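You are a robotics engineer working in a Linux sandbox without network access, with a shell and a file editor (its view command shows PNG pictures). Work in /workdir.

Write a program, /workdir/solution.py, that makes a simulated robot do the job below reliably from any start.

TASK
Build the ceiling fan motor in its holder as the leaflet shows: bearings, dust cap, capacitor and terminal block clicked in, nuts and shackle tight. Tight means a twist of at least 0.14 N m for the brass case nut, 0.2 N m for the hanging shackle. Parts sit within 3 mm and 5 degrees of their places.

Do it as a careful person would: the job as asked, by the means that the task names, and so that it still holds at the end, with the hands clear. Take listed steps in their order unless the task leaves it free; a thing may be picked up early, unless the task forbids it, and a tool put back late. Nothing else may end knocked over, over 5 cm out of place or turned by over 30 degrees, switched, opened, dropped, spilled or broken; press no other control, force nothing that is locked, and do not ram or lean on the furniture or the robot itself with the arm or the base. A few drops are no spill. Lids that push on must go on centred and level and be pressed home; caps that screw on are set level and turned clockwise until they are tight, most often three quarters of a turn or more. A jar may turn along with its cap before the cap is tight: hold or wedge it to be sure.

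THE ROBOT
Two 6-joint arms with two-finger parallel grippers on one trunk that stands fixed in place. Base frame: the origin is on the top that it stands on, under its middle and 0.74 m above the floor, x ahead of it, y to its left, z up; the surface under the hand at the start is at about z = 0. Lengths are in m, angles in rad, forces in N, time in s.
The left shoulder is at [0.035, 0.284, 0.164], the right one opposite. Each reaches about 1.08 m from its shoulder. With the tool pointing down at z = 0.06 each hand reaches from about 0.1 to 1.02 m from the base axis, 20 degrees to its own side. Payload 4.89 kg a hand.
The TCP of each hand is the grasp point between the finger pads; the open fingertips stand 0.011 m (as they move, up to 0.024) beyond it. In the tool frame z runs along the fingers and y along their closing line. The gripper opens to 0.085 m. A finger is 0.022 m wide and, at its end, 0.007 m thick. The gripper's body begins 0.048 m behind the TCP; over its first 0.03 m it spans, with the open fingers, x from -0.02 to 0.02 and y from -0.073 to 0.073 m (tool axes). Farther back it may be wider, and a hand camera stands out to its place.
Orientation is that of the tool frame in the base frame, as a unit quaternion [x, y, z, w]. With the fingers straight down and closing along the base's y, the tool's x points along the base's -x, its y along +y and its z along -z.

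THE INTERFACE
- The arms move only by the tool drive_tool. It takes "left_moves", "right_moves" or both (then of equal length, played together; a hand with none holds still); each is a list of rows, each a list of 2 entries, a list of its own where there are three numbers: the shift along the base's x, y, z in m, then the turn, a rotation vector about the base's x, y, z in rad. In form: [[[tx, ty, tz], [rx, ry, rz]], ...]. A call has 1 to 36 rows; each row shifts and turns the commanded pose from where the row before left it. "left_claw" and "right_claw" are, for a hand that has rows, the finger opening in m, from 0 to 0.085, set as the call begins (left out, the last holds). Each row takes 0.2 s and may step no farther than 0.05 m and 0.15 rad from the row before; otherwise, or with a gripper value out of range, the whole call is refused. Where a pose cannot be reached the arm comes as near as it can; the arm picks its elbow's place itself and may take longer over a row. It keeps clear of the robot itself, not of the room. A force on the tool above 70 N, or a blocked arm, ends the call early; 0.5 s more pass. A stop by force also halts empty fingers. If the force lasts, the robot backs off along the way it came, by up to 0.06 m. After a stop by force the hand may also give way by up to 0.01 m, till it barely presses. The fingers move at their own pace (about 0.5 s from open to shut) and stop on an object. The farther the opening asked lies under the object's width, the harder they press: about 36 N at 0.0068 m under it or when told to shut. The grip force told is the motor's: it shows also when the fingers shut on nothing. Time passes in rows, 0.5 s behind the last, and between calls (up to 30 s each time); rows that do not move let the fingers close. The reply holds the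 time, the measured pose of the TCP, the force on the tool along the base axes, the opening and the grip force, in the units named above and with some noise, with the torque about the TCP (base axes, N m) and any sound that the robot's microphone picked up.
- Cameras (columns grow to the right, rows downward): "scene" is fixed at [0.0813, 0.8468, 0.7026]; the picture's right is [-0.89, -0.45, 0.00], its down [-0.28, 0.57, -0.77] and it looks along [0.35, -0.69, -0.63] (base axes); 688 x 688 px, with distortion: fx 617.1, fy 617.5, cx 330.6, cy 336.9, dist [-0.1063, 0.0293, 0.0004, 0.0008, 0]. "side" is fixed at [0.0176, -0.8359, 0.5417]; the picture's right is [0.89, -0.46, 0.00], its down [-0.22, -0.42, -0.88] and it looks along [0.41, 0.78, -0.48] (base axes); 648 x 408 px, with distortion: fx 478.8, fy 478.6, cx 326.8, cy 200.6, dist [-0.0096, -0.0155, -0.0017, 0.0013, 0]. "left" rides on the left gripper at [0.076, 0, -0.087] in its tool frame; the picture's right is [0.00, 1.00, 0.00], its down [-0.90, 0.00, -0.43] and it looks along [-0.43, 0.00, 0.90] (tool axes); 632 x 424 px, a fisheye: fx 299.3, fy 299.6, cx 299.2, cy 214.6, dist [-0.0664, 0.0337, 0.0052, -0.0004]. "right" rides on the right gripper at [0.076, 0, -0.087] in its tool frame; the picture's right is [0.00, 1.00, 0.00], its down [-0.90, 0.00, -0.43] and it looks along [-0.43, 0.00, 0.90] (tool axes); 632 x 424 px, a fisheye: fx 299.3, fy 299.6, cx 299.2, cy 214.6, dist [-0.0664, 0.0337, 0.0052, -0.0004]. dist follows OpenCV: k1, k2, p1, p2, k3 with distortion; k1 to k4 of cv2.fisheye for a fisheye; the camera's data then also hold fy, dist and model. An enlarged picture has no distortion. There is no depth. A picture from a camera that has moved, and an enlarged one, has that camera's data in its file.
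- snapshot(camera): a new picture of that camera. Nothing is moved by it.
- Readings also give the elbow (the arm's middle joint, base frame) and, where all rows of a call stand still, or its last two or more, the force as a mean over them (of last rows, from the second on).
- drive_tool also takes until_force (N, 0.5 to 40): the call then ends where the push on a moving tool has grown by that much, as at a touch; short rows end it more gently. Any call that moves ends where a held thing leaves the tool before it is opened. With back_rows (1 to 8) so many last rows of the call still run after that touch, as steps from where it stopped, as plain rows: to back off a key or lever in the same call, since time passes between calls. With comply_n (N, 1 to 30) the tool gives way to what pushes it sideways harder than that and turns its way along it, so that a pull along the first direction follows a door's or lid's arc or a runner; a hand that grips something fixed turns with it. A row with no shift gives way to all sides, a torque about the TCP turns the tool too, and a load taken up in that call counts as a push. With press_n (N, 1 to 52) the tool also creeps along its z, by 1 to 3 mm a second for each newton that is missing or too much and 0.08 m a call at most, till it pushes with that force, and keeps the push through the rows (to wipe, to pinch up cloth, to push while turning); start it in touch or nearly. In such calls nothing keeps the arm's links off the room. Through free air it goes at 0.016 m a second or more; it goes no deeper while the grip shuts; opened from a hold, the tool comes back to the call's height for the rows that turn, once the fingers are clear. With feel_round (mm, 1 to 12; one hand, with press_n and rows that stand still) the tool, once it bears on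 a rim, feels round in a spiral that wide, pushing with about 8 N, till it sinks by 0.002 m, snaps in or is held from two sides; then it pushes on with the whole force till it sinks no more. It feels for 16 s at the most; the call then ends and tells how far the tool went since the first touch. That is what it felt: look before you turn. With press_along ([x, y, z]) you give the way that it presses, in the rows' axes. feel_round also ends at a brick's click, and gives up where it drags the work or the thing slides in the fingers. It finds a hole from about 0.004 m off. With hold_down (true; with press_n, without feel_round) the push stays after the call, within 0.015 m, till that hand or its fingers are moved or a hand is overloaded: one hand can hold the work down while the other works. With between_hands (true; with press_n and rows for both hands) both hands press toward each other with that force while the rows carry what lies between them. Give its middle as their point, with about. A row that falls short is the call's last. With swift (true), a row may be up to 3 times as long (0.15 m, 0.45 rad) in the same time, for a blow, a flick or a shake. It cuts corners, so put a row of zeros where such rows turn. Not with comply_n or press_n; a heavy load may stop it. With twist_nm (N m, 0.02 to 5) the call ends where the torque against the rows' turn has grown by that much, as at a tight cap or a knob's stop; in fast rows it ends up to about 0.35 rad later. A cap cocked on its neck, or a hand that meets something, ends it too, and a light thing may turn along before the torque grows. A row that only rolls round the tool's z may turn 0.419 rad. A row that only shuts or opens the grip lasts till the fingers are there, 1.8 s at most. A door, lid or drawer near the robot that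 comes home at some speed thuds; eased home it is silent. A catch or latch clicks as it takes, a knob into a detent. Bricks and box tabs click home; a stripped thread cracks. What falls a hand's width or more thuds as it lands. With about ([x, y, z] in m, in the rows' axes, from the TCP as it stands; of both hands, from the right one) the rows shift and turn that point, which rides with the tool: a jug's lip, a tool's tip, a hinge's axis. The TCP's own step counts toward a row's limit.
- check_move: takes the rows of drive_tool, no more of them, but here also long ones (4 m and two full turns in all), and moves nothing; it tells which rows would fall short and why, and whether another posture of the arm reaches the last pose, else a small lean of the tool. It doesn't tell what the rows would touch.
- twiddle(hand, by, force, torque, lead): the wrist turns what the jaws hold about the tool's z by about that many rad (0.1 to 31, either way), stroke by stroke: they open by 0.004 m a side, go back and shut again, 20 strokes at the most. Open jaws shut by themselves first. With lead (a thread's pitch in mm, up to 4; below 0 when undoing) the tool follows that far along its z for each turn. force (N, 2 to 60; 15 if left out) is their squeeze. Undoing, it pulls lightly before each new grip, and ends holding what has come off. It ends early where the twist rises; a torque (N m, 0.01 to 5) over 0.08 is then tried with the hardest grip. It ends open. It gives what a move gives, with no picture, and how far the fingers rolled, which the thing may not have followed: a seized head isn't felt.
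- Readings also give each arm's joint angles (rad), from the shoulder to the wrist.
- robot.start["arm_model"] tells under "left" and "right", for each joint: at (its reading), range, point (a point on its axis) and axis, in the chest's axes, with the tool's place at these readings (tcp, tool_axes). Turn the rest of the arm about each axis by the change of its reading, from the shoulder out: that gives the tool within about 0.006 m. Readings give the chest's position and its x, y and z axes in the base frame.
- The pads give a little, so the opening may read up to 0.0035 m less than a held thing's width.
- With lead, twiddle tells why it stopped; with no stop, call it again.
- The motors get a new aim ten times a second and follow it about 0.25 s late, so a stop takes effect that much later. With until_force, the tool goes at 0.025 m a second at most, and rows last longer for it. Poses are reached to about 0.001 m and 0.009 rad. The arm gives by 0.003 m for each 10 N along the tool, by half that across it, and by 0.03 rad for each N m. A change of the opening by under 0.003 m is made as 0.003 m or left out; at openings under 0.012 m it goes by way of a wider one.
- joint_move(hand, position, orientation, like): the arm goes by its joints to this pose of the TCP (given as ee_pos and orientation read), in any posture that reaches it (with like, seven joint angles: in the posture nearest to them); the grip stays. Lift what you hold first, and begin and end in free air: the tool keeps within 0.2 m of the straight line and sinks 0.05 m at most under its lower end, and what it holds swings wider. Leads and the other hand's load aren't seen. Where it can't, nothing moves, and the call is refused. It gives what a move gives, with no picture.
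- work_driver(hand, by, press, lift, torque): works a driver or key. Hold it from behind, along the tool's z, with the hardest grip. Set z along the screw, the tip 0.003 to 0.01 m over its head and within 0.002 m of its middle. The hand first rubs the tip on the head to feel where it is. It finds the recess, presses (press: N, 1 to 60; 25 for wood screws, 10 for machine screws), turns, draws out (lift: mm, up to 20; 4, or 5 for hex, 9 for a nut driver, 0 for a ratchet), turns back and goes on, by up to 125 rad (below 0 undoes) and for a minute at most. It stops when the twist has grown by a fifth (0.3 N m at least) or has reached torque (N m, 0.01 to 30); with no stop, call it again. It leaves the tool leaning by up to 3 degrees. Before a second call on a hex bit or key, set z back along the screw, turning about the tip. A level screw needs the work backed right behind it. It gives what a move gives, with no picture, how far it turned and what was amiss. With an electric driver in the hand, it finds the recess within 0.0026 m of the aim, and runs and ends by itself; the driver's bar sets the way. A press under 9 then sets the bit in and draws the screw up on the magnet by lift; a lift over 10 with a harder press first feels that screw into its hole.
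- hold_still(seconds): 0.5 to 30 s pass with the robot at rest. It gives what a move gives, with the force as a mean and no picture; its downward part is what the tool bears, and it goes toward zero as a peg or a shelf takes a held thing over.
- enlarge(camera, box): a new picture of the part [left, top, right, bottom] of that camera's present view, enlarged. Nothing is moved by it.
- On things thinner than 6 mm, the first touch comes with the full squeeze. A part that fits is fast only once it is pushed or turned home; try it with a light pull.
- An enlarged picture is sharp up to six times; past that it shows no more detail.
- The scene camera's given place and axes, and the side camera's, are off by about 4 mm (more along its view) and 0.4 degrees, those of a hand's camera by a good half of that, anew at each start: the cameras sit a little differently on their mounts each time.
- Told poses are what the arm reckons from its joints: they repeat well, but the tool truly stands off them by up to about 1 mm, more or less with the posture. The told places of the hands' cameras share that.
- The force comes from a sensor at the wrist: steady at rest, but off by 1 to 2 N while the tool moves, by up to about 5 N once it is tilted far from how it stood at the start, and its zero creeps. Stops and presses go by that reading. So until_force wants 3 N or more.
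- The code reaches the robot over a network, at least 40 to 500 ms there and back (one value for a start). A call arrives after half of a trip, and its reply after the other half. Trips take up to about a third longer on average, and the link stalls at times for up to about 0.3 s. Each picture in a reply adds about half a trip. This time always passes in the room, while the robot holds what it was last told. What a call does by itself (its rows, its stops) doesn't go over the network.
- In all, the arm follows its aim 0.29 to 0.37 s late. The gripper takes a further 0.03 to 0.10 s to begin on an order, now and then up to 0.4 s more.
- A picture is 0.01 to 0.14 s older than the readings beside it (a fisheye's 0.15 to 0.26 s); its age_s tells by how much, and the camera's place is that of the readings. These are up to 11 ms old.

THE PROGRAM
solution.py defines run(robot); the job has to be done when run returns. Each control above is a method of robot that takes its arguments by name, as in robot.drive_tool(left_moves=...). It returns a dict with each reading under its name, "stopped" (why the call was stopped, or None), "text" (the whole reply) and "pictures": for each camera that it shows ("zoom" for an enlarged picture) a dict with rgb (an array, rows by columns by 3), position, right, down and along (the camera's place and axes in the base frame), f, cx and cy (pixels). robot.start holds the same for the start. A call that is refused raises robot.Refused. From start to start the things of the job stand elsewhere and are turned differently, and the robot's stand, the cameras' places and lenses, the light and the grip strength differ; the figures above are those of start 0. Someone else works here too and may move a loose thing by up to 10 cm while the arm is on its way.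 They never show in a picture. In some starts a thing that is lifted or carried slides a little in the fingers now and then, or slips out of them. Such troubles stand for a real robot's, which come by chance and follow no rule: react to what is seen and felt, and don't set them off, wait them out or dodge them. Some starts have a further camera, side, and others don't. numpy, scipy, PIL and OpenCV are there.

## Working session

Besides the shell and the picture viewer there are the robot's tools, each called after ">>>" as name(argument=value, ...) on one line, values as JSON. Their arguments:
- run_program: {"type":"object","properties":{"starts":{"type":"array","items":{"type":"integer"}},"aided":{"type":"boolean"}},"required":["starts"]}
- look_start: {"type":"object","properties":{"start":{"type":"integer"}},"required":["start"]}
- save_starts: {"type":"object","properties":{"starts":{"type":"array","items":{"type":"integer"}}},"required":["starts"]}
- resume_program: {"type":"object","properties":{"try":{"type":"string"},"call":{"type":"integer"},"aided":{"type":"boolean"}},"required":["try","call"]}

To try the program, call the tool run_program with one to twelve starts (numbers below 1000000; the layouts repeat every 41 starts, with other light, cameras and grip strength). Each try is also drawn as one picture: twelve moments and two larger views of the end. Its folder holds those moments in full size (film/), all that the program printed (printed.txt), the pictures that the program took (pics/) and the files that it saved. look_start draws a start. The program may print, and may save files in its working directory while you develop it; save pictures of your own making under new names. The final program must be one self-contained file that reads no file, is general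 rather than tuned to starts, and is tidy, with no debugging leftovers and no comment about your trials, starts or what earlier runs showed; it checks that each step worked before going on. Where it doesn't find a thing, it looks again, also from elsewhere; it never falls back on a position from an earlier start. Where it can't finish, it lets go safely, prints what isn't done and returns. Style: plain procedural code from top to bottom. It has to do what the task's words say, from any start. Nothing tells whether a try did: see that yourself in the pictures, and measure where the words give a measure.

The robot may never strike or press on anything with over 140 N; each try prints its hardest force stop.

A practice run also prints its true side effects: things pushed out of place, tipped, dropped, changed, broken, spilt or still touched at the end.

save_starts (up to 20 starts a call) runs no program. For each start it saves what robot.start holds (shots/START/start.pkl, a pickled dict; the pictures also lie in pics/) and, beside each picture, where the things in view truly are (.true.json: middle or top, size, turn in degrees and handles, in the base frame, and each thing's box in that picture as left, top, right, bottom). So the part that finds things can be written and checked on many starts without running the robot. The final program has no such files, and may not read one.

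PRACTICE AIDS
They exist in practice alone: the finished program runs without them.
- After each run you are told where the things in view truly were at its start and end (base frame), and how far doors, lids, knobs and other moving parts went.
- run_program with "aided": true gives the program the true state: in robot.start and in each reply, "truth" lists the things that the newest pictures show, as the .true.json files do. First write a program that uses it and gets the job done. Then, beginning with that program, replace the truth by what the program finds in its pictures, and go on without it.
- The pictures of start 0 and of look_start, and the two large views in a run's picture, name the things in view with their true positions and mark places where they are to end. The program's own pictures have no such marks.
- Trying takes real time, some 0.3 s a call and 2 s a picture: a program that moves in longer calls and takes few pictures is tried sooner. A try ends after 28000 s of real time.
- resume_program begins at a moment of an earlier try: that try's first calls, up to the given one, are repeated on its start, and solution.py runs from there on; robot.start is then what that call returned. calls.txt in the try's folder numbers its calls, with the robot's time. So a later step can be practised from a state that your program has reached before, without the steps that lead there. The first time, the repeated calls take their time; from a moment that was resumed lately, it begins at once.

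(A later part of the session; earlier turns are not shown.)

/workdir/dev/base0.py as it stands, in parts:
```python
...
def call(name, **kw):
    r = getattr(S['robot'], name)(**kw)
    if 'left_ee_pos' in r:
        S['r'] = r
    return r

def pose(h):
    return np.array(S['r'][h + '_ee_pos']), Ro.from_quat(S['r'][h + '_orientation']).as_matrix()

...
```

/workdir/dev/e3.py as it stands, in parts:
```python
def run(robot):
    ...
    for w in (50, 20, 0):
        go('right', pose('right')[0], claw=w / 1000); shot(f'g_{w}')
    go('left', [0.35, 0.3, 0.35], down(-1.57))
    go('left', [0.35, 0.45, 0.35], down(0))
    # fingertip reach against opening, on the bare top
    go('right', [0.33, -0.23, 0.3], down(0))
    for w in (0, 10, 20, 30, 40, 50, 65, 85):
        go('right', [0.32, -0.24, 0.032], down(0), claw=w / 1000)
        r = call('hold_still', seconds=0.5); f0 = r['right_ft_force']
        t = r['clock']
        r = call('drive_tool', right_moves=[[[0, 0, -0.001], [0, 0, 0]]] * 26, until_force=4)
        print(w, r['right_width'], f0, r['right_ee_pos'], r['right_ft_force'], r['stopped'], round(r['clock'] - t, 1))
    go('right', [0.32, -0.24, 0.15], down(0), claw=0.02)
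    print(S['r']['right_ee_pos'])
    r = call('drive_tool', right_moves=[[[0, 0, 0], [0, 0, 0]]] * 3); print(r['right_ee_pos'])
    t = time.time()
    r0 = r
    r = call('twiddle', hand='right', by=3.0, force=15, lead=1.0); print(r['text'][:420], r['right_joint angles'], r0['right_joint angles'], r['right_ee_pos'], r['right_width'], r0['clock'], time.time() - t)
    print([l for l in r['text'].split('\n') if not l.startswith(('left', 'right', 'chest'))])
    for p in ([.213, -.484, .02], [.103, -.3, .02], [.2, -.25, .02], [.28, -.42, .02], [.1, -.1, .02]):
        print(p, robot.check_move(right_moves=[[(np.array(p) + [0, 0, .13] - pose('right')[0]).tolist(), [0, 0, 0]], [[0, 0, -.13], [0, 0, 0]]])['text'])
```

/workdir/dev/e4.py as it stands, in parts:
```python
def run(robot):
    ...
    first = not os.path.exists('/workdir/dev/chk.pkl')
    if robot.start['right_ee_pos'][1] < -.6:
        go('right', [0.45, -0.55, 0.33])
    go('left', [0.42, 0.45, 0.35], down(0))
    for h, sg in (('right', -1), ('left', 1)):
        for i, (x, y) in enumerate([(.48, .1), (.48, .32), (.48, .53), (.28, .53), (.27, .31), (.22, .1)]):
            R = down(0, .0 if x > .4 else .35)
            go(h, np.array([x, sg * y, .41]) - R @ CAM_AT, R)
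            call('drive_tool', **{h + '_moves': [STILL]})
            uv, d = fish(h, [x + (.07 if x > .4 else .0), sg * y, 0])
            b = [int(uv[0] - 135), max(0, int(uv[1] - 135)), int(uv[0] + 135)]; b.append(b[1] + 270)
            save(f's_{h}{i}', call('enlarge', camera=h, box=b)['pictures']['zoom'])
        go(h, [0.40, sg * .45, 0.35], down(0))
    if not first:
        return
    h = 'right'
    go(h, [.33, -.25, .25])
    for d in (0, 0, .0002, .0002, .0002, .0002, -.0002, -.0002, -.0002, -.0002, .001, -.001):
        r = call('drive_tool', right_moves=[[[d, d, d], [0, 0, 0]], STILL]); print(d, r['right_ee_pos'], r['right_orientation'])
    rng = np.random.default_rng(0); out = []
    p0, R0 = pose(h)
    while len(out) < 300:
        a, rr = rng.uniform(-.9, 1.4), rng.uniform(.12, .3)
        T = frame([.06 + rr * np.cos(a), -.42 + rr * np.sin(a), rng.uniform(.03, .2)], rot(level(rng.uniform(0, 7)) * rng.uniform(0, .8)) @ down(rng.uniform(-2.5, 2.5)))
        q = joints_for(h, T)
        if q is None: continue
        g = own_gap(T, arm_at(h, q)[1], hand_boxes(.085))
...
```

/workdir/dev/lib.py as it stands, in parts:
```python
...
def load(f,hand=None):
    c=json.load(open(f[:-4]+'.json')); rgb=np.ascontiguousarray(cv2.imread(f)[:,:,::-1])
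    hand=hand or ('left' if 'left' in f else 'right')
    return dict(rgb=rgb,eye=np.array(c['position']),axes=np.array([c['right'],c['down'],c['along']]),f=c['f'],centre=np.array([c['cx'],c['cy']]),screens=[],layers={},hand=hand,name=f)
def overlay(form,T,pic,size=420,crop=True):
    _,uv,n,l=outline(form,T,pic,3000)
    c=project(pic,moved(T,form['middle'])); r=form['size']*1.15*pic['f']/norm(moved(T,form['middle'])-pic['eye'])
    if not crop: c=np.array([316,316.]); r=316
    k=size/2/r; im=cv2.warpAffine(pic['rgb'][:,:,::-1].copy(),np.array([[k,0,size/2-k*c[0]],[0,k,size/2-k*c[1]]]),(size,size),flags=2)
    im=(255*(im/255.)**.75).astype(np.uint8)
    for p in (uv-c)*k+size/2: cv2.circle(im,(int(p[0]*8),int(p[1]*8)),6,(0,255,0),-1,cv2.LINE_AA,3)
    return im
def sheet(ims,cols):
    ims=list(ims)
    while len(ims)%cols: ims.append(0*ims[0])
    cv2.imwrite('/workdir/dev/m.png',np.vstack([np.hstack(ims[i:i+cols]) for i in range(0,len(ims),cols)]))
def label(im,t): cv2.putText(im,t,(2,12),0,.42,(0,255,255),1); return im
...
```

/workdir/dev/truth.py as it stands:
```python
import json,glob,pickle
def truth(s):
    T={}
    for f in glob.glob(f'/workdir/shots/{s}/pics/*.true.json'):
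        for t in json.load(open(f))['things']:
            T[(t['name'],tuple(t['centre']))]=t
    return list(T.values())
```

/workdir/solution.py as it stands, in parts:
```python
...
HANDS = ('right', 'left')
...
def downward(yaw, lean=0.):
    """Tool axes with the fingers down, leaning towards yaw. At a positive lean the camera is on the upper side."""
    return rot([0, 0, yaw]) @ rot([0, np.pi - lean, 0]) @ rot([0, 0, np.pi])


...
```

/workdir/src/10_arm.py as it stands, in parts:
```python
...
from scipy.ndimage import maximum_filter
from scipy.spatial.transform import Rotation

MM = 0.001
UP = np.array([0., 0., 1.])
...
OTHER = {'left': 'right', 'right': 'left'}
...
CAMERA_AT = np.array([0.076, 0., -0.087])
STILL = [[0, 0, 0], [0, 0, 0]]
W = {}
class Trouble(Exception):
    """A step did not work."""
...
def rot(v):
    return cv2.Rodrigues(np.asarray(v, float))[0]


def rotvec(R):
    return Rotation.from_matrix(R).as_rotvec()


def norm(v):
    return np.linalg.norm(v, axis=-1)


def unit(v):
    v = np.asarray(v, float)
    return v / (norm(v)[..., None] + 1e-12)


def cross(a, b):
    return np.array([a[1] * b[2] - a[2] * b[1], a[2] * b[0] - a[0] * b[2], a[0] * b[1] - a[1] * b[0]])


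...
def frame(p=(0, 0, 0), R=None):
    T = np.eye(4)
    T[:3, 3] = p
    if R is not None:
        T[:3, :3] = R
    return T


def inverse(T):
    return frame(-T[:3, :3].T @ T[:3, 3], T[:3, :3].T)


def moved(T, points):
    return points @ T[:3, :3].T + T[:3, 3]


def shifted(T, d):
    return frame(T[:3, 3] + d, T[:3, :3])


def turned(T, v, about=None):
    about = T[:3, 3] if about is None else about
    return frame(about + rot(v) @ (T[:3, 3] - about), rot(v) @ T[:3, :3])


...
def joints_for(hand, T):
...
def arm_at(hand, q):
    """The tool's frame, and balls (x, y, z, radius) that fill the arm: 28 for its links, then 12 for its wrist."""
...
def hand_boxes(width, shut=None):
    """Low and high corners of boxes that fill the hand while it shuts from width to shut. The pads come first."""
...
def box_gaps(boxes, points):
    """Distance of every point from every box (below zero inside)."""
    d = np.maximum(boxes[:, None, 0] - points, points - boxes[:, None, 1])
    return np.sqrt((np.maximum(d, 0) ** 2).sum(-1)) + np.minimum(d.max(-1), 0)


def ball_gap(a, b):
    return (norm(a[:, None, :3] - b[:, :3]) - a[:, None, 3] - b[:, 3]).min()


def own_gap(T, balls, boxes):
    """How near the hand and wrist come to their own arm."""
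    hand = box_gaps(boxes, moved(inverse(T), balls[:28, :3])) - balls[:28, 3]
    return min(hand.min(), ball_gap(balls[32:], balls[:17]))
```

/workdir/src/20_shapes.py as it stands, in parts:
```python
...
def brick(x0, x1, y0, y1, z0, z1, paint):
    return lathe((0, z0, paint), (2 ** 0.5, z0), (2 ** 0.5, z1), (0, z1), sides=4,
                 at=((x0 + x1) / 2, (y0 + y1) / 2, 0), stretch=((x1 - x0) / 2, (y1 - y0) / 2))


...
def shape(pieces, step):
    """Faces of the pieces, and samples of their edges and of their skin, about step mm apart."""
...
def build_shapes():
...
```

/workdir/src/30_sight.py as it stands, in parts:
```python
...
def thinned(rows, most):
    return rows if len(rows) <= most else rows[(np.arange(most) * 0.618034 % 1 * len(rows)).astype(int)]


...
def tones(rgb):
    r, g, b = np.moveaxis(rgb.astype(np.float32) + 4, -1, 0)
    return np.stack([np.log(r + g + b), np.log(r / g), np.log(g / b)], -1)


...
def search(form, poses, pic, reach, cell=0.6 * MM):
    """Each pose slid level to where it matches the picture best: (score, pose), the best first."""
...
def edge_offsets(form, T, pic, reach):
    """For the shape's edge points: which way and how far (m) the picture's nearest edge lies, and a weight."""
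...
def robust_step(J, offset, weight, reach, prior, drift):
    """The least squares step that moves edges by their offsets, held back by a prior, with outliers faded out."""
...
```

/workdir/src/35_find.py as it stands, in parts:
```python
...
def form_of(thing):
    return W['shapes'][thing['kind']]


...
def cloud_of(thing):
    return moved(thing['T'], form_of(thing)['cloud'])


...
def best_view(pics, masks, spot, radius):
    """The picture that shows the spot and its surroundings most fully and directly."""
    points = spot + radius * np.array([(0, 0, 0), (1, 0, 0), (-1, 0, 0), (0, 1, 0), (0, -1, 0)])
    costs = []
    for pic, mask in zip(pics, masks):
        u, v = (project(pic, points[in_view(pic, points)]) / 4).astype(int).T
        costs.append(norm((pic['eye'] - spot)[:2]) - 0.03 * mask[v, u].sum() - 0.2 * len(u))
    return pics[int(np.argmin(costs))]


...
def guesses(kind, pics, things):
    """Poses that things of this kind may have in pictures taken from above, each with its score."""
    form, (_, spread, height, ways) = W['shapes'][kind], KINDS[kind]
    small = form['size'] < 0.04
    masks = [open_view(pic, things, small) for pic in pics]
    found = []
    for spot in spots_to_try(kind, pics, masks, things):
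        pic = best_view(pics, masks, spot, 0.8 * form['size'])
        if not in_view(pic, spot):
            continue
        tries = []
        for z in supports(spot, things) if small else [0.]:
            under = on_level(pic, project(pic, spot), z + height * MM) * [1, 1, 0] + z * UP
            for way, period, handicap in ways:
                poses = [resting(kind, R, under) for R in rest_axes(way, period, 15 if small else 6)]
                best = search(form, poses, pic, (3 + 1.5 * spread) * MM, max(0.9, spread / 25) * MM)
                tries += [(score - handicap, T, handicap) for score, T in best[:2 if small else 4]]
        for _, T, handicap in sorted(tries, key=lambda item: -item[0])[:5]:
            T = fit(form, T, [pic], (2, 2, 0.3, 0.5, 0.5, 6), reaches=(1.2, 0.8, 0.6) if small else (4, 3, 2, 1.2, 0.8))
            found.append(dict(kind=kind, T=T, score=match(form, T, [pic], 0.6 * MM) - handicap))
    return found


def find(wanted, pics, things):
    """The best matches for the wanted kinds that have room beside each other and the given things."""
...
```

```bash
cd /workdir; cat > src/40_move.py <<'E'


# ---------------------------------------------------------------- keeping clear of things

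NEUTRAL = np.array([0.25, -0.05, 1.62, 1.57, 1.571, 0.25])
PARKS = [np.array([q1, -0.2, 1.7, 1.5, 1.571, 0.]) for q1 in (-0.5, -1.5, 0.)]
TRUNK = np.array([(0, 0, 0.03, 0.07), (0, 0, 0.1, 0.06)] + [(-0.01, 0, z, 0.04) for z in np.arange(0.16, 0.7, 0.05)])
CORNERS = np.array([(i, j, k) for i in (0, 1) for j in (0, 1) for k in (0, 1)])


def box_corners(boxes):
    return boxes[:, CORNERS, [0, 1, 2]]


def surroundings():
    """Points on the leaflet and over the neighbour's things."""
    slope = [(LEAFLET_FOOT + s * (LEAFLET_TOP[0] - LEAFLET_FOOT), s * LEAFLET_TOP[1]) for s in np.linspace(0, 1, 32)]
    points = [(x, y, z) for x, z in slope for y in np.linspace(-LEAFLET_HALF, LEAFLET_HALF, 44)]
    points += [(x, y, z) for x0, z in slope[::2] for x in np.arange(x0, WALL, 0.02) for y in (-LEAFLET_HALF, LEAFLET_HALF)]
    points += [(x, BENCH_SIDES[1] + y, z) for x in np.arange(-0.12, WALL, 0.015)
               for y, z in ((0.02, 0.015), (0.035, 0.03), (0.055, 0.04), (0.08, 0.05), (0.11, 0.06), (0.15, 0.06))]
    return np.array(points) + W['case']['T'][:3, 3]


def arm_balls(hand, q):
    T, balls = arm_at(hand, q)
    fist = [(0, 0, -0.13, 0.06), (0.075, 0, -0.1, 0.04), (0, 0.035, -0.06, 0.05), (0, -0.035, -0.06, 0.05), (0, 0, -0.01, 0.06)]
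    return np.vstack([balls, np.c_[moved(T, np.array(fist)[:, :3]), np.array(fist)[:, 3]]])


def scene(hand, without=(), park=None):
    """What the hand has to keep clear of, with the other arm where it is or at a parking place."""
    other = OTHER[hand]
    clouds = [cloud_of(thing) for thing in W['things'] if not any(thing is gone for gone in (*without, *W['held'].values()))]
    points = np.vstack(clouds + [W['surroundings']])
    return dict(points=points, tree=cKDTree(points),
                balls=np.vstack([arm_balls(other, joints_of(other) if park is None else PARKS[park]), TRUNK]))


def hand_gap(T, boxes, points):
    """The room between the hand and the points. All but the pads need 2 mm more."""
    if not len(points):
        return 0.05
    gaps = box_gaps(boxes, moved(inverse(T), points)).min(1)
    return min(gaps[:2].min(), gaps[2:].min() - 0.002)


def arm_room(hand, T, boxes, around, q=None):
    """The room that the arm has to spare at this pose against itself, the other arm and the wall; None if it has none."""
    q = joints_for(hand, T) if q is None else q
    if q is None:
        return None
    balls = arm_at(hand, q)[1]
    others = around['balls']
    fist = (box_gaps(boxes, moved(inverse(T), others[:, :3])) - others[:, 3]).min()
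    reach = max((balls[:, 0] + balls[:, 3]).max(), moved(T, box_corners(boxes))[..., 0].max())
    room = min(own_gap(T, balls, boxes) - 0.022, min(fist, ball_gap(balls[4:], others)) - 0.025, W['wall'] - reach - 0.01,
               (balls[20:, 2] - balls[20:, 3]).min() - 0.015,
               (around['tree'].query(balls[20:, :3], distance_upper_bound=0.1)[0] - balls[20:, 3]).min() - 0.01)
    return room if room >= 0 else None


def room_at(T, boxes, around, load=None):
    """The room between the things, and the hand with its load (points in the tool's frame)."""
    heights = moved(T, box_corners(boxes))[..., 2].min(1)
    local = (around['points'] - T[:3, 3]) @ T[:3, :3]
    near = (np.abs(local - [0.02, 0, -0.07]) < [0.105, 0.11, 0.12]).all(1)
    room = min(hand_gap(T, boxes, around['points'][near]), heights[2:].min() + 0.003, heights[:2].min() + 0.006)
    if load is not None:
        points = moved(T, load)
        room = min(room, around['tree'].query(points, distance_upper_bound=0.05)[0].min(), points[:, 2].min())
    return min(room, 0.025)


# ---------------------------------------------------------------- moving

def call(name, **arguments):
    reply = getattr(W['robot'], name)(**arguments)
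    if 'left_ee_pos' in reply:
        W['reading'] = reply
    return reply


def tool(hand):
    return frame(W['reading'][hand + '_ee_pos'], Rotation.from_quat(W['reading'][hand + '_orientation']).as_matrix())


def joints_of(hand):
    q = np.array(W['reading'][hand + '_joint angles'])
    return np.delete(q, 2)


def opening(hand):
    return W['reading'][hand + '_width']


def force_on(hand):
    return np.array(W['reading'][hand + '_ft_force'])


def apart(A, B):
    """The distance and the angle between two poses."""
    return norm(B[:3, 3] - A[:3, 3]), norm(rotvec(B[:3, :3] @ A[:3, :3].T))


def straight(A, B, step=0.03):
    turn = rotvec(B[:3, :3] @ A[:3, :3].T)
    count = int(max(norm(B[:3, 3] - A[:3, 3]) / step, norm(turn) / min(0.12, 12 * step))) + 1
    return [shifted(turned(A, s * turn), s * (B[:3, 3] - A[:3, 3])) for s in np.arange(1, count + 1) / count]


def rows_for(poses):
    return [[(B[:3, 3] - A[:3, 3]).tolist(), rotvec(B[:3, :3] @ A[:3, :3].T).tolist()] for A, B in zip(poses, poses[1:])]


def drive(hand, poses, claw=None, wait=0, **options):
    """Drives the tool through the poses and then waits some rows. Tells why it stopped short, if it did."""
    rows = rows_for([W['aim'][hand]] + list(poses)) + [STILL] * wait
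    if claw is not None:
        options[hand + '_claw'] = float(np.clip(claw, 0, 0.085))
    for first in range(0, len(rows), 36):
        stopped = call('drive_tool', **{hand + '_moves': rows[first:first + 36]}, **options)['stopped']
        if stopped:
            break
    if len(poses):
        W['aim'][hand] = poses[-1]
    off, askew = apart(W['aim'][hand], tool(hand))
    if stopped or 'press_n' in options or (off > 0.004 or askew > 0.04):
        W['aim'][hand] = tool(hand)
    return stopped


def glide(hand, T, step=0.02, **options):
    return drive(hand, straight(W['aim'][hand], T, step), **options)


def settle(hand, T, step=0.01):
    """Brings the tool in free air as near to the pose as it can be told."""
    for _ in range(3):
        off, askew = apart(tool(hand), T)
        if off < 0.0005 and askew < 0.004:
            break
        W['aim'][hand] = tool(hand)
        glide(hand, T, step, wait=1)


def by_joints(hand, A, B):
    """Poses from A to B with all joints turning evenly, or None."""
    a, b = joints_for(hand, A), joints_for(hand, B)
    if a is None or b is None:
        return None
    count = int(max(np.abs(b - a).max() / 0.1, *(np.array(apart(A, B)) / (0.03, 0.1)))) + 1
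    corners = [A] + [arm_at(hand, a + (b - a) * s)[0] for s in np.arange(1, count) / count] + [B]
    return [T for C, D in zip(corners, corners[1:]) for T in straight(C, D, 0.042)]


def load_of(hand):
    thing = W['held'].get(hand)
    return thing and moved(thing['grip'], thinned(form_of(thing)['cloud'], 200))


def route(hand, A, B, boxes, around, load=None):
    """A clear way from A to B, over the top of things where need be, or None."""
    def clear(poses, least):
        fine = [T for C, D in zip(poses, poses[1:]) for T in straight(C, D, 0.022)]
        return all(arm_room(hand, T, boxes, around) is not None and room_at(T, boxes, around, load) >= least
                   for T in fine[-2::-1])

    def raised(T, z):
        return shifted(T, max(0., z - T[2, 3]) * UP)

    ends = [room_at(T, boxes, around, load) - 0.002 for T in (A, B)]
    turn = np.mean([(NEUTRAL if q is None else q)[5] for q in (joints_for(hand, A), joints_for(hand, B))])
    middles = [arm_at(hand, np.r_[q1, NEUTRAL[1:5], turn])[0] for q1 in (NEUTRAL[0], -0.3, 0.8)]
    for middle in [None] + middles:
        for height in (0, 0.1, 0.16, 0.22, 0.28, 0.34):
            stops = [raised(A, height)] + [middle] * (middle is not None) + [raised(B, height)]
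            legs = [by_joints(hand, C, D) for C, D in zip(stops, stops[1:])]
            if None in legs:
                continue
            across = stops[:1] + [T for leg in legs for T in leg]
            least = min(0.018, *ends) if apart(A, B)[0] < 0.12 and height == 0 else 0.018
            if clear(across, least) and clear([A, stops[0]], min(0.01, ends[0])) and clear([B, stops[-1]], min(0.01, ends[1])):
                return (straight(A, stops[0]) * (height > A[2, 3]) + across[1:] + straight(stops[-1], B) * (height > B[2, 3]))
    return None


def travel(hand, T, claw=None, wait=1):
    """Takes the hand, with what it holds, through free air to the pose."""
    widths = [opening(hand)] + [claw] * (claw is not None)
    poses = route(hand, W['aim'][hand], T, hand_boxes(max(widths), min(widths)), scene(hand), load_of(hand))
    if poses is None:
        raise Trouble(f'no clear way for the {hand} hand')
    W['parked'][hand] = None
    stopped = drive(hand, poses, claw, wait)
    if stopped or apart(tool(hand), T)[0] > 0.004:
        raise Trouble(f'the {hand} hand stopped on its way: {stopped}')


def make_way(hand, park):
    """Parks the other arm, so that this one can work."""
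    other = OTHER[hand]
    if W['parked'][other] != park:
        if W['parked'][hand] is None and not W['held'].get(hand):
            travel(hand, arm_at(hand, PARKS[0])[0], wait=0)
            W['parked'][hand] = 0
        travel(other, arm_at(other, PARKS[park])[0], wait=0)
        W['parked'][other] = park


# ---------------------------------------------------------------- the hands' cameras

def camera_frame(picture):
    return frame(picture['position'], Rotation.from_matrix(np.c_[picture['right'], picture['down'], picture['along']]).as_matrix())


def place_camera(pic):
    """Sets where the picture was taken from, with the camera's mount as it is known now."""
    T = pic['told'] @ W['mount'][pic['hand']]
    pic.update(eye=T[:3, 3], axes=T[:3, :3].T)


def hand_faces(hand):
    boxes = hand_boxes(opening(hand))[:9]
    faces = [brick(*(box.T.ravel() / MM), 'any')[0] for box in boxes]
    quads = [np.stack([g, np.roll(g, -1, 1), np.roll(g, (-1, -1), (0, 1)), np.roll(g, -1, 0)], 2)[:3] for g in faces]
    return moved(tool(hand), np.reshape(quads, (-1, 4, 3)))


def photo(hand, point, size):
    """An enlarged picture of what lies within size of the point."""
    lens = W['lens'][hand]
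    v = moved(inverse(tool(hand) @ W['camera'][hand] @ W['mount'][hand]), np.asarray(point))
    angle = np.arctan2(norm(v[:2]), v[2])
    uv = unit(v[:2]) * lens['f'] * angle * np.polyval([*lens['dist'][::-1], 1], angle ** 2) + (lens['cx'], lens['cy'])
    half = int(np.clip(lens['f'] * np.arctan2(size, norm(v)), 50, 170))
    u, v = np.clip(uv.round(), half, np.array(lens['rgb'].shape[1::-1]) - half).astype(int).tolist()
    picture = call('enlarge', camera=hand, box=[u - half, v - half, u + half, v + half])['pictures']['zoom']
    pic = dict(rgb=np.ascontiguousarray(picture['rgb']), told=camera_frame(picture), f=float(picture['f']), hand=hand,
               centre=np.array([picture['cx'], picture['cy']], float), screens=[hand_faces(hand)], layers={})
    place_camera(pic)
    return pic


def view_pose(R, point, distance, slant):
    """The pose with axes R from which the camera sees the point at that angle from the fingers' direction."""
    return frame(point - R @ (CAMERA_AT + distance * np.array([-np.sin(slant), 0, np.cos(slant)])), R)


def measure_mount(hand, pics):
    """Finds how the camera sits on its mount, from pictures of the case."""
    form, case = W['shapes']['case'], W['case']['T']
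    prior = np.diag(np.array([8 * MM, 8 * MM, 0.2 * MM, 0.001, 0.001, 0.02] + [3 * MM] * 3 + [0.006] * 3) ** -2.)
    drift = np.zeros(12)
    for reach in (None, None, 1.5, 1., 0.7, 0.5, 0.35, 0.25, 0.25):
        rows, middle = [], moved(case, form['middle'])
        for pic in pics:
            if reach is None:
                shift = search(form, [case], pic, 0.015)[0][1][:3, 3] - case[:3, 3]
                way = unit(np.cross(middle - pic['eye'], pic['axes'][:2]))
                points, offset, weight = np.array([middle] * 2), way @ shift, np.full(2, 0.02)
            else:
                points, way, offset, weight = edge_offsets(form, case, pic, reach * MM)
            rows.append(np.c_[way, np.cross(points - middle, way), -way @ pic['axes'].T,
                              -np.cross(points - pic['eye'], way) @ pic['axes'].T, offset, weight])
        rows = np.vstack(rows)
        step = robust_step(rows[:, :12], rows[:, 12], rows[:, 13], (reach or 8) * MM, prior, drift)
        drift += step
        case = shifted(turned(case, step[3:6], middle), step[:3])
        W['mount'][hand] = W['mount'][hand] @ frame(step[6:9], rot(step[9:]))
        for pic in pics:
            place_camera(pic)
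    return case
E
sed -i 's/^from scipy.spatial.transform import Rotation/from scipy.spatial import cKDTree\nfrom scipy.spatial.transform import Rotation/' src/10_arm.py
python3 - <<'E'
import pickle
s=pickle.load(open('/workdir/shots/0/start.pkl','rb'))
print(s.keys(), {k:(v if k!='rgb' else v.shape) for k,v in s['pictures']['right'].items()})
print([ (j['range'],j['at']) for j in s['arm_model']['right']['joints']] if 'joints' in s['arm_model']['right'] else s['arm_model']['right'].keys())
for i in range(20):
    s=pickle.load(open(f'/workdir/shots/{i}/start.pkl','rb')); print(i,s['left_joint angles'],s['right_joint angles'],s['left_ee_pos'],s['right_ee_pos'])
E
```

```text
dict_keys(['stopped', 'text', 'clock', 'left_ee_pos', 'left_orientation', 'left_ft_force', 'left_torque', 'left_width', 'left_grasp_force', 'left_joint angles', 'left_elbow', 'right_ee_pos', 'right_orientation', 'right_ft_force', 'right_torque', 'right_width', 'right_grasp_force', 'right_joint angles', 'right_elbow', 'chest position', 'chest axes', 'pictures', 'arm_model']) {'position': array([ 0.4516, -0.189 ,  0.3755]), 'right': array([2.e-03, 1.e+00, 9.e-04]), 'down': array([ 0.9025, -0.0023,  0.4306]), 'along': array([ 0.4306,  0.    , -0.9025]), 'f': 299.3, 'cx': 299.2, 'cy': 214.6, 'fy': 299.6, 'dist': array([-0.0664,  0.0337,  0.0052, -0.0004]), 'model': 'fisheye', 'age_s': 0.25, 'rgb': (424, 632, 3)}
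dict_keys(['at', 'range', 'point', 'axis', 'slides', 'tcp', 'tool_axes'])
0 [0.18, 0.01, 0.0, 1.595, 1.607, 1.571, 0.18] [0.197, 0.04, 0.0, 1.679, 1.717, 1.571, 0.199] [0.5248, 0.1998, 0.3329] [0.5281, -0.1896, 0.2888]
1 [0.312, 0.15, 0.0, 1.388, 1.539, 1.571, 0.312] [-0.386, 0.072, 0.0, 1.613, 1.684, 1.571, -0.386] [0.5476, 0.1216, 0.3547] [0.5923, -0.4918, 0.3016]
2 [0.012, 0.045, 0.0, 1.562, 1.609, 1.571, 0.014] [0.143, -0.016, 0.0, 1.749, 1.733, 1.571, 0.141] [0.5695, 0.2792, 0.3317] [0.5162, -0.2191, 0.2835]
3 [0.049, 0.25, 0.0, 1.499, 1.749, 1.571, 0.049] [-0.065, 0.173, 0.0, 1.494, 1.667, 1.571, -0.065] [0.6432, 0.2576, 0.2646] [0.6309, -0.3223, 0.3027]
4 [0.33, 0.391, 0.0, 1.23, 1.623, 1.571, 0.328] [-0.337, -0.009, 0.0, 1.541, 1.532, 1.571, -0.339] [0.6354, 0.082, 0.2949] [0.5652, -0.4551, 0.3616]
5 [0.555, 0.201, 0.0, 1.534, 1.735, 1.571, 0.555] [-0.257, -0.096, 0.0, 1.672, 1.576, 1.573, -0.258] [0.4749, 0.0052, 0.2745] [0.5308, -0.4051, 0.3432]
6 [0.471, 0.332, 0.0, 1.187, 1.518, 1.571, 0.471] [-1.513, 0.023, 0.0, 1.623, 1.646, 1.571, -1.513] [0.5608, 0.015, 0.3444] [0.2231, -0.9122, 0.3173]
7 [0.241, 0.077, 0.0, 1.546, 1.625, 1.571, 0.243] [-0.072, 0.136, 0.0, 1.449, 1.585, 1.571, -0.072] [0.5372, 0.165, 0.3252] [0.6174, -0.3252, 0.3373]
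8 [0.29, 0.126, 0.0, 1.48, 1.606, 1.573, 0.29] [-1.457, -0.356, 0.0, 1.953, 1.597, 1.571, -1.457] [0.5449, 0.1364, 0.3303] [0.2322, -0.7463, 0.3103]
9 [0.284, 0.12, 0.0, 1.433, 1.553, 1.571, 0.284] [0.044, -0.117, 0.0, 1.806, 1.689, 1.569, 0.042] [0.5437, 0.1387, 0.351] [0.493, -0.2669, 0.2974]
10 [0.229, 0.079, 0.0, 1.688, 1.768, 1.571, 0.229] [0.11, 0.068, 0.0, 1.484, 1.55, 1.571, 0.11] [0.5342, 0.172, 0.269] [0.5625, -0.2295, 0.3542]
11 [0.384, 0.229, 0.0, 1.351, 1.58, 1.571, 0.384] [-0.48, 0.047, 0.0, 1.503, 1.552, 1.571, -0.48] [0.5557, 0.0759, 0.3321] [0.5765, -0.5371, 0.3547]
12 [0.206, 0.236, 0.0, 1.459, 1.696, 1.571, 0.209] [-0.211, 0.016, 0.0, 1.689, 1.707, 1.573, -0.211] [0.6082, 0.1684, 0.2867] [0.5728, -0.3929, 0.2943]
13 [0.305, 0.145, 0.0, 1.393, 1.536, 1.571, 0.305] [0.016, -0.148, 0.0, 1.674, 1.524, 1.571, 0.016] [0.547, 0.1264, 0.3557] [0.4866, -0.2794, 0.3603]
14 [0.197, 0.031, 0.0, 1.604, 1.634, 1.571, 0.201] [0.047, 0.145, 0.0, 1.426, 1.573, 1.571, 0.047] [0.5283, 0.1901, 0.3206] [0.6065, -0.26, 0.3421]
15 [0.384, 0.234, 0.0, 1.424, 1.658, 1.571, 0.386] [-0.354, -0.089, 0.0, 1.82, 1.731, 1.571, -0.356] [0.5558, 0.0752, 0.3012] [0.5282, -0.4501, 0.283]
16 [0.223, 0.068, 0.0, 1.67, 1.737, 1.571, 0.222] [-0.087, -0.244, 0.0, 1.827, 1.585, 1.571, -0.087] [0.5327, 0.1754, 0.2807] [0.4598, -0.32, 0.3297]
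17 [-0.12, 0.18, 0.0, 1.415, 1.595, 1.571, -0.12] [0.258, 0.103, 0.0, 1.625, 1.726, 1.571, 0.258] [0.6395, 0.3551, 0.3309] [0.5385, -0.1547, 0.2835]
18 [0.267, 0.3, 0.0, 1.419, 1.721, 1.571, 0.267] [-0.164, 0.073, 0.0, 1.47, 1.543, 1.573, -0.166] [0.6166, 0.1291, 0.2699] [0.5982, -0.3737, 0.3568]
19 [0.129, 0.251, 0.0, 1.436, 1.688, 1.571, 0.129] [0.187, 0.03, 0.0, 1.7, 1.728, 1.571, 0.187] [0.633, 0.2108, 0.2872] [0.5255, -0.1956, 0.2847]
```

```bash
cd /workdir; cat > src/50_look.py <<'E'


# ---------------------------------------------------------------- looking round

SEARCH_ORDER = [['cover'], ['canopy'], ['stator'], ['rotor ring'], ['carrier plate'],
                ['blue bearing', 'red bearing', 'dust cap'], ['washer'],
                ['capacitor', 'shackle', 'terminal block', 'sleeve', 'spacer', 'nut']]


def begin(robot):
    W.clear()
    W.update(robot=robot, reading=robot.start, shapes=build_shapes(), things=[], held={}, bench={}, aim={}, camera={},
             lens={}, mount={}, parked={}, surroundings=np.array([[2., 0, 0]]), wall=1.)
    for hand in HANDS:
        W['aim'][hand], W['mount'][hand], W['parked'][hand] = tool(hand), np.eye(4), None
        W['lens'][hand] = (robot.start['pictures'] if hand in robot.start['pictures']
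                           else call('snapshot', camera=hand)['pictures'])[hand]
        W['camera'][hand] = inverse(tool(hand)) @ camera_frame(W['lens'][hand])


def measure_bench(hand, pics):
    tone = np.vstack([tones(pic['rgb'][::4, ::4]).reshape(-1, 3) for pic in pics])
    W['bench'][hand] = np.median(tone[(tone[:, 1] > 0.1) & (tone[:, 2] > 0.1)], 0)
    for pic in pics:
        pic['layers'].clear()


def from_above(hand, x, y):
    """A wide picture of the bench round this place."""
    lean = -0.35 if x < 0.33 else 0.
    T = view_pose(downward(0, lean), np.array([x - 0.03, y, 0.41]), 0, 0)
    travel(hand, T, claw=0.085)
    return photo(hand, (x + 0.04 * (1 + lean * 5), y, 0), 0.2)


def find_holder():
    """Finds the case in its holder and measures both cameras' mounts on it."""
    for hand in HANDS:
        make_way(hand, 0)
        for x, y in ((0.34, -0.03), (0.4, 0.1), (0.4, -0.15)):
            pic = from_above(hand, x, y)
            measure_bench(hand, [pic])
            W.pop('case', None)
            found = [thing for thing in find(['case'], [pic], []) if thing['score'] > 0.4]
            if found:
                break
        else:
            raise Trouble('the case is nowhere to be seen')
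        W['case'] = found[0]
        W['surroundings'], W['wall'] = surroundings(), W['case']['T'][0, 3] + WALL
        middle, pics = W['case']['T'][:3, 3] + 0.03 * UP, []
        for height, yaws in ((0.21, (0, -1.6, 1.6)), (0.09, (2.2, 0, -2.2))):
            for yaw in yaws:
                travel(hand, frame(middle + height * UP, downward(yaw)))
                pics.append(photo(hand, middle, 0.092))
        W['case']['T'] = measure_mount(hand, pics)
    W['things'] = [W['case'], dict(kind='holder', T=W['case']['T'])]


def survey_pictures():
    x, y, _ = W['case']['T'][:3, 3]
    pics = []
    for hand, columns in (('left', (0.08, 0.3)), ('right', (-0.14, -0.4))):
        make_way(hand, 1)
        places = [(0.2, y + columns[0]), (x + 0.13, y + columns[0]), (x + 0.17, y + columns[1]), (0.3, y + columns[1])]
        taken = [from_above(hand, *place) for place in places]
        measure_bench(hand, taken)
        pics += taken
    return pics
E
cat > build.sh <<'E'
#!/bin/bash
# build.sh            -> final solution.py ; build.sh dev/x.py -> dev build with hooks and that file appended
cd /workdir
if [ -z "$1" ]; then cat src/*.py > solution.py; else cat src/*.py dev/hooks.py "$@" > solution.py; fi
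python3 -m py_compile solution.py && wc -l solution.py
E
chmod +x build.sh
cat > dev/hooks.py <<'E'


# ======== dev hooks
import pickle, time, os, sys, traceback, json
DEV = dict(n=0, calls=0, t0=time.time(), pics=[])
def log(*a):
    with open('log.txt', 'a') as f: print(f"[{DEV['calls']} {W['reading'].get('clock',0):.0f}s]", *a, file=f)
def mm(v): return (np.asarray(v) * 1000).round(1).tolist()
def deg(v): return np.degrees(v).round(1).tolist()
_call, _photo = call, photo
def call(name, **a):
    DEV['calls'] += 1
    r = _call(name, **a)
    DEV['last'] = r
    if r.get('stopped') or name in ('twiddle',) or any(k in a for k in ('press_n', 'until_force', 'twist_nm')) or 'sound' in r['text'] or 'click' in r['text']:
        h = 'left' if 'left_moves' in a or a.get('hand') == 'left' else 'right'
        log('  ', name, {k: v for k, v in a.items() if 'moves' not in k}, '->', {k: v for k, v in r.items() if not k.startswith(('left', 'right', 'chest')) and k not in ('text', 'pictures', 'clock', 'truth') and v is not None},
            mm(r[h + '_ee_pos']), 'F', r[h + '_ft_force'], 'M', r[h + '_torque'], 'w', r[h + '_width'])
    if 'truth' in r:
        for t in r['truth']: DEV.setdefault('truth', {})[t['name']] = t
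    return r
def photo(hand, point, size):
    pic = _photo(hand, point, size); DEV['n'] += 1; pic['name'] = n = f"p{DEV['n']:03d}"
    cv2.imwrite(n + '.jpg', pic['rgb'][:, :, ::-1], [cv2.IMWRITE_JPEG_QUALITY, 97])
    pickle.dump(dict({k: v for k, v in pic.items() if k not in ('rgb', 'layers')}, tool=tool(hand), width=opening(hand), bench=dict(W['bench']), call=DEV['calls']), open(n + '.pkl', 'wb'))
    return pic
def checkpoint(name):
    pickle.dump(dict(W={k: v for k, v in W.items() if k not in ('robot', 'shapes', 'reading')}, calls=DEV['calls'], n=DEV['n']), open(f"state_{DEV['calls']:04d}_{name}.pkl", 'wb'))
    log('== checkpoint', name, f"real {time.time()-DEV['t0']:.0f}s cpu {time.process_time():.0f}s")
def restore(robot, f):
    s = pickle.load(open(f, 'rb')); W.clear(); W.update(s['W'], robot=robot, reading=robot.start, shapes=build_shapes()); DEV.update(calls=s['calls'], n=s['n'])
E
cat > dev/e5.py <<'E'
def run(robot):
    begin(robot)
    find_holder()
    log('case', mm(W['case']['T'][:3, 3]), deg(rotvec(W['case']['T'][:3, :3])), {h: (mm(W['mount'][h][:3, 3]), deg(rotvec(W['mount'][h][:3, :3]))) for h in HANDS})
    c = W['case']['T'][:3, 3] + .03 * UP
    for yaw, lean, d, sl in ((.5, .5, .2, .1), (.5, -.4, .2, .5), (-.6, -.6, .2, .4), (2., .0, .16, 0), (-1.2, .6, .2, .1)):
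        try:
            travel('left', view_pose(downward(yaw, lean), c, d, sl)); photo('left', c, .09); photo('left', c, .03)
        except Trouble as e: log(e)
    checkpoint('cal')
    survey_pictures()
    checkpoint('survey')
E
./build.sh dev/e5.py
```

```text
1107 solution.py
```

>>> run_program(starts=[0,6])

```text
start 0: the program crashed; ended at 0 s after 0 calls; force stops 0; side effects: none; picture: runs/009_start0/film.png
truly, at the start (base frame, m): bright rotor ring middle [0.621, 0.421, 0.01], turned 5.0 degrees; rewound stator middle [0.441, -0.148, 0.082], turned -69.0 degrees; brass spacer middle [0.227, -0.244, 0.007], turned -83.0 degrees; small copper-brown cover middle [0.44, 0.23, 0.019], turned -90.0 degrees; case washer middle [0.438, -0.259, 0.021], turned -90.0 degrees; case washer middle [0.438, -0.305, 0.021], turned -90.0 degrees; case washer middle [0.438, -0.351, 0.021], turned -90.0 degrees; blue carrier plate middle [0.204, 0.397, 0.014], turned -13.0 degrees; black rubber sleeve middle [0.301, -0.342, 0.014], turned -51.0 degrees; copper-brown canopy middle [0.176, 0.147, 0.034], turned 104.0 degrees; red-sealed bearing middle [0.184, -0.294, 0.005], turned 33.0 degrees; brass case nut middle [0.214, 0.016, 0.01], turned 49.0 degrees; brass case nut middle [0.238, -0.057, 0.01], turned 30.0 degrees; brass case nut middle [0.23, -0.382, 0.01], turned 114.0 degrees; blue-sealed bearing middle [0.261, -0.148, 0.006], turned -2.0 degrees; steel dust cap middle [0.548, -0.386, 0.006], turned 168.0 degrees
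truly, at the end (base frame, m): bright rotor ring middle [0.621, 0.421, 0.01], turned 5.0 degrees; rewound stator middle [0.441, -0.148, 0.082], turned -69.0 degrees; brass spacer middle [0.227, -0.244, 0.007], turned -83.0 degrees; small copper-brown cover middle [0.44, 0.23, 0.019], turned -90.0 degrees; case washer middle [0.438, -0.259, 0.021], turned -90.0 degrees; case washer middle [0.438, -0.305, 0.021], turned -90.0 degrees; case washer middle [0.438, -0.351, 0.021], turned -90.0 degrees; blue carrier plate middle [0.204, 0.397, 0.014], turned -13.0 degrees; black rubber sleeve middle [0.301, -0.342, 0.014], turned -51.0 degrees; copper-brown canopy middle [0.176, 0.147, 0.034], turned 104.0 degrees; red-sealed bearing middle [0.184, -0.294, 0.005], turned 33.0 degrees; brass case nut middle [0.214, 0.016, 0.01], turned 49.0 degrees; brass case nut middle [0.238, -0.057, 0.01], turned 30.0 degrees; brass case nut middle [0.23, -0.382, 0.01], turned 114.0 degrees; blue-sealed bearing middle [0.261, -0.148, 0.006], turned -2.0 degrees; steel dust cap middle [0.548, -0.386, 0.006], turned 168.0 degrees
Traceback (most recent call last):
  File "solution.py", line 1098, in run
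    find_holder()
    ~~~~~~~~~~~^^
  File "solution.py", line 1034, in find_holder
    make_way(hand, 0)
    ~~~~~~~~^^^^^^^^^
  File "solution.py", line 927, in make_way
    travel(hand, arm_at(hand, PARKS[0])[0], wait=0)
    ~~~~~~^^^^^^^^^^^^^^^^^^^^^^^^^^^^^^^^^^^^^^^^^
  File "solution.py", line 913, in travel
    poses = route(hand, W['aim'][hand], T, hand_boxes(max(widths), min(widths)), scene(hand), load_of(hand))
  File "solution.py", line 906, in route
    return (straight(A, stops[0]) * (height > A[2, 3]) + across[1:] + straight(stops[-1], B) * (height > B[2, 3]))
            ~~~~~~~~~~~~~~~~~~~~~~^~~~~~~~~~~~~~~~~~~~
TypeError: can't multiply sequence by non-int of type 'numpy.bool'

start 6: the program crashed; ended at 0 s after 0 calls; force stops 0; side effects: none; picture: runs/009_start6/film.png
truly, at the start (base frame, m): bright rotor ring middle [0.444, 0.241, 0.01], turned -177.0 degrees; rewound stator middle [0.402, -0.279, 0.082], turned -83.0 degrees; brass spacer middle [0.356, -0.584, 0.007], turned 108.0 degrees; small copper-brown cover middle [0.39, 0.08, 0.019], turned -90.0 degrees; case washer middle [0.35, -0.423, 0.021], turned -93.0 degrees; case washer middle [0.348, -0.469, 0.021], turned -93.0 degrees; case washer middle [0.345, -0.515, 0.021], turned -93.0 degrees; blue carrier plate middle [0.281, 0.263, 0.014], turned -82.0 degrees; black rubber sleeve middle [0.207, -0.388, 0.014], turned 153.0 degrees; copper-brown canopy middle [0.142, 0.07, 0.034], turned 79.0 degrees; red-sealed bearing middle [0.226, -0.244, 0.005], turned -8.0 degrees; brass case nut middle [0.198, -0.161, 0.01], turned -8.0 degrees; brass case nut middle [0.322, -0.342, 0.01], turned -58.0 degrees; brass case nut middle [0.279, -0.359, 0.01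], turned -87.0 degrees; blue-sealed bearing middle [0.104, -0.026, 0.006], turned -45.0 degrees; steel dust cap middle [0.12, -0.239, 0.006], turned 129.0 degrees
truly, at the end (base frame, m): bright rotor ring middle [0.444, 0.241, 0.01], turned -177.0 degrees; rewound stator middle [0.402, -0.279, 0.082], turned -83.0 degrees; brass spacer middle [0.356, -0.584, 0.007], turned 108.0 degrees; small copper-brown cover middle [0.39, 0.08, 0.019], turned -90.0 degrees; case washer middle [0.35, -0.423, 0.021], turned -93.0 degrees; case washer middle [0.348, -0.469, 0.021], turned -93.0 degrees; case washer middle [0.345, -0.515, 0.021], turned -93.0 degrees; blue carrier plate middle [0.281, 0.263, 0.014], turned -82.0 degrees; black rubber sleeve middle [0.207, -0.388, 0.014], turned 153.0 degrees; copper-brown canopy middle [0.142, 0.07, 0.034], turned 79.0 degrees; red-sealed bearing middle [0.226, -0.244, 0.005], turned -8.0 degrees; brass case nut middle [0.198, -0.161, 0.01], turned -8.0 degrees; brass case nut middle [0.322, -0.342, 0.01], turned -58.0 degrees; brass case nut middle [0.279, -0.359, 0.01], turned -87.0 degrees; blue-sealed bearing middle [0.104, -0.026, 0.006], turned -45.0 degrees; steel dust cap middle [0.12, -0.239, 0.006], turned 129.0 degrees
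Traceback (most recent call last):
  File "solution.py", line 1098, in run
    find_holder()
    ~~~~~~~~~~~^^
  File "solution.py", line 1034, in find_holder
    make_way(hand, 0)
    ~~~~~~~~^^^^^^^^^
  File "solution.py", line 927, in make_way
    travel(hand, arm_at(hand, PARKS[0])[0], wait=0)
    ~~~~~~^^^^^^^^^^^^^^^^^^^^^^^^^^^^^^^^^^^^^^^^^
  File "solution.py", line 913, in travel
    poses = route(hand, W['aim'][hand], T, hand_boxes(max(widths), min(widths)), scene(hand), load_of(hand))
  File "solution.py", line 906, in route
    return (straight(A, stops[0]) * (height > A[2, 3]) + across[1:] + straight(stops[-1], B) * (height > B[2, 3]))
            ~~~~~~~~~~~~~~~~~~~~~~^~~~~~~~~~~~~~~~~~~~
TypeError: can't multiply sequence by non-int of type 'numpy.bool'
```

```bash
cd /workdir; python3 - <<'E'
s=open('src/40_move.py').read()
s=s.replace("return (straight(A, stops[0]) * (height > A[2, 3]) + across[1:] + straight(stops[-1], B) * (height > B[2, 3]))","return straight(A, stops[0]) * int(height > A[2, 3]) + across[1:] + straight(stops[-1], B) * int(height > B[2, 3])")
open('src/40_move.py','w').write(s)
E
./build.sh dev/e5.py
```

```text
1107 solution.py
```

>>> run_program(starts=[6])

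```text
start 6: the program crashed; ended at 203 s after 66 calls; force stops 0; side effects: none; picture: runs/010_start6/film.png
truly, at the start (base frame, m): bright rotor ring middle [0.444, 0.241, 0.01], turned -177.0 degrees; rewound stator middle [0.402, -0.279, 0.082], turned -83.0 degrees; brass spacer middle [0.356, -0.584, 0.007], turned 108.0 degrees; small copper-brown cover middle [0.39, 0.08, 0.019], turned -90.0 degrees; case washer middle [0.35, -0.423, 0.021], turned -93.0 degrees; case washer middle [0.348, -0.469, 0.021], turned -93.0 degrees; case washer middle [0.345, -0.515, 0.021], turned -93.0 degrees; blue carrier plate middle [0.281, 0.263, 0.014], turned -82.0 degrees; black rubber sleeve middle [0.207, -0.388, 0.014], turned 153.0 degrees; copper-brown canopy middle [0.142, 0.07, 0.034], turned 79.0 degrees; red-sealed bearing middle [0.226, -0.244, 0.005], turned -8.0 degrees; brass case nut middle [0.198, -0.161, 0.01], turned -8.0 degrees; brass case nut middle [0.322, -0.342, 0.01], turned -58.0 degrees; brass case nut middle [0.279, -0.359, 0.01], turned -87.0 degrees; blue-sealed bearing middle [0.104, -0.026, 0.006], turned -45.0 degrees; steel dust cap middle [0.12, -0.239, 0.006], turned 129.0 degrees
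truly, at the end (base frame, m): bright rotor ring middle [0.444, 0.241, 0.01], turned -177.0 degrees; rewound stator middle [0.402, -0.279, 0.082], turned -83.0 degrees; brass spacer middle [0.356, -0.584, 0.007], turned 108.0 degrees; small copper-brown cover middle [0.39, 0.08, 0.019], turned -90.0 degrees; case washer middle [0.35, -0.423, 0.021], turned -93.0 degrees; case washer middle [0.348, -0.469, 0.021], turned -93.0 degrees; case washer middle [0.345, -0.515, 0.021], turned -93.0 degrees; blue carrier plate middle [0.281, 0.263, 0.014], turned -82.0 degrees; black rubber sleeve middle [0.207, -0.388, 0.014], turned 153.0 degrees; copper-brown canopy middle [0.142, 0.07, 0.034], turned 79.0 degrees; red-sealed bearing middle [0.226, -0.244, 0.005], turned -8.0 degrees; brass case nut middle [0.198, -0.161, 0.01], turned -8.0 degrees; brass case nut middle [0.322, -0.342, 0.01], turned -58.0 degrees; brass case nut middle [0.279, -0.359, 0.01], turned -87.0 degrees; blue-sealed bearing middle [0.104, -0.026, 0.006], turned -45.0 degrees; steel dust cap middle [0.12, -0.239, 0.006], turned 129.0 degrees
Traceback (most recent call last):
  File "solution.py", line 1106, in run
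    survey_pictures()
    ~~~~~~~~~~~~~~~^^
  File "solution.py", line 1061, in survey_pictures
    taken = [from_above(hand, *place) for place in places]
             ~~~~~~~~~~^^^^^^^^^^^^^^
  File "solution.py", line 1027, in from_above
    travel(hand, T, claw=0.085)
    ~~~~~~^^^^^^^^^^^^^^^^^^^^^
  File "solution.py", line 915, in travel
    raise Trouble(f'no clear way for the {hand} hand')
<run_path>.Trouble: no clear way for the right hand
```

```bash
cd /workdir; cat runs/010_start6/log.txt; cat >> dev/lib.py <<'E'
def lp(d,n):
    p=pickle.load(open(f'{d}/p{n:03d}.pkl','rb')); p['rgb']=np.ascontiguousarray(cv2.imread(f'{d}/p{n:03d}.jpg')[:,:,::-1]); p['layers']={}; W['bench'].update(p['bench']); return p
def state(d,name=''):
    s=pickle.load(open(sorted(glob.glob(f'{d}/state_*{name}*.pkl'))[-1],'rb')); W.update(s['W']); return s
def mm(v): return (np.asarray(v)*1000).round(1).tolist()
def deg(v): return np.degrees(v).round(1).tolist()
E
cat > dev/t9.py <<'E'
exec(open('/workdir/dev/lib.py').read())
d='runs/010_start6'; state(d); ims=[]
for n in (9,12,13,15,16,17,18,20):
    p=lp(d,n); place_camera(p); ims.append(label(overlay(SH['case'],W['case']['T'],p,480,False),str(n)))
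sheet(ims,4)
E
python3 dev/t9.py
```

```text
[36 112s] case [314.7, -121.0, 0.5] [-0.8, -0.5, -0.1] {'right': ([-1.1, 0.7, 1.4], [0.1, -0.0, 0.0]), 'left': ([-0.5, 0.8, 1.5], [0.2, -0.2, -0.1])}
[36 112s] no clear way for the left hand
[50 143s] == checkpoint cal real 88s cpu 3s
```

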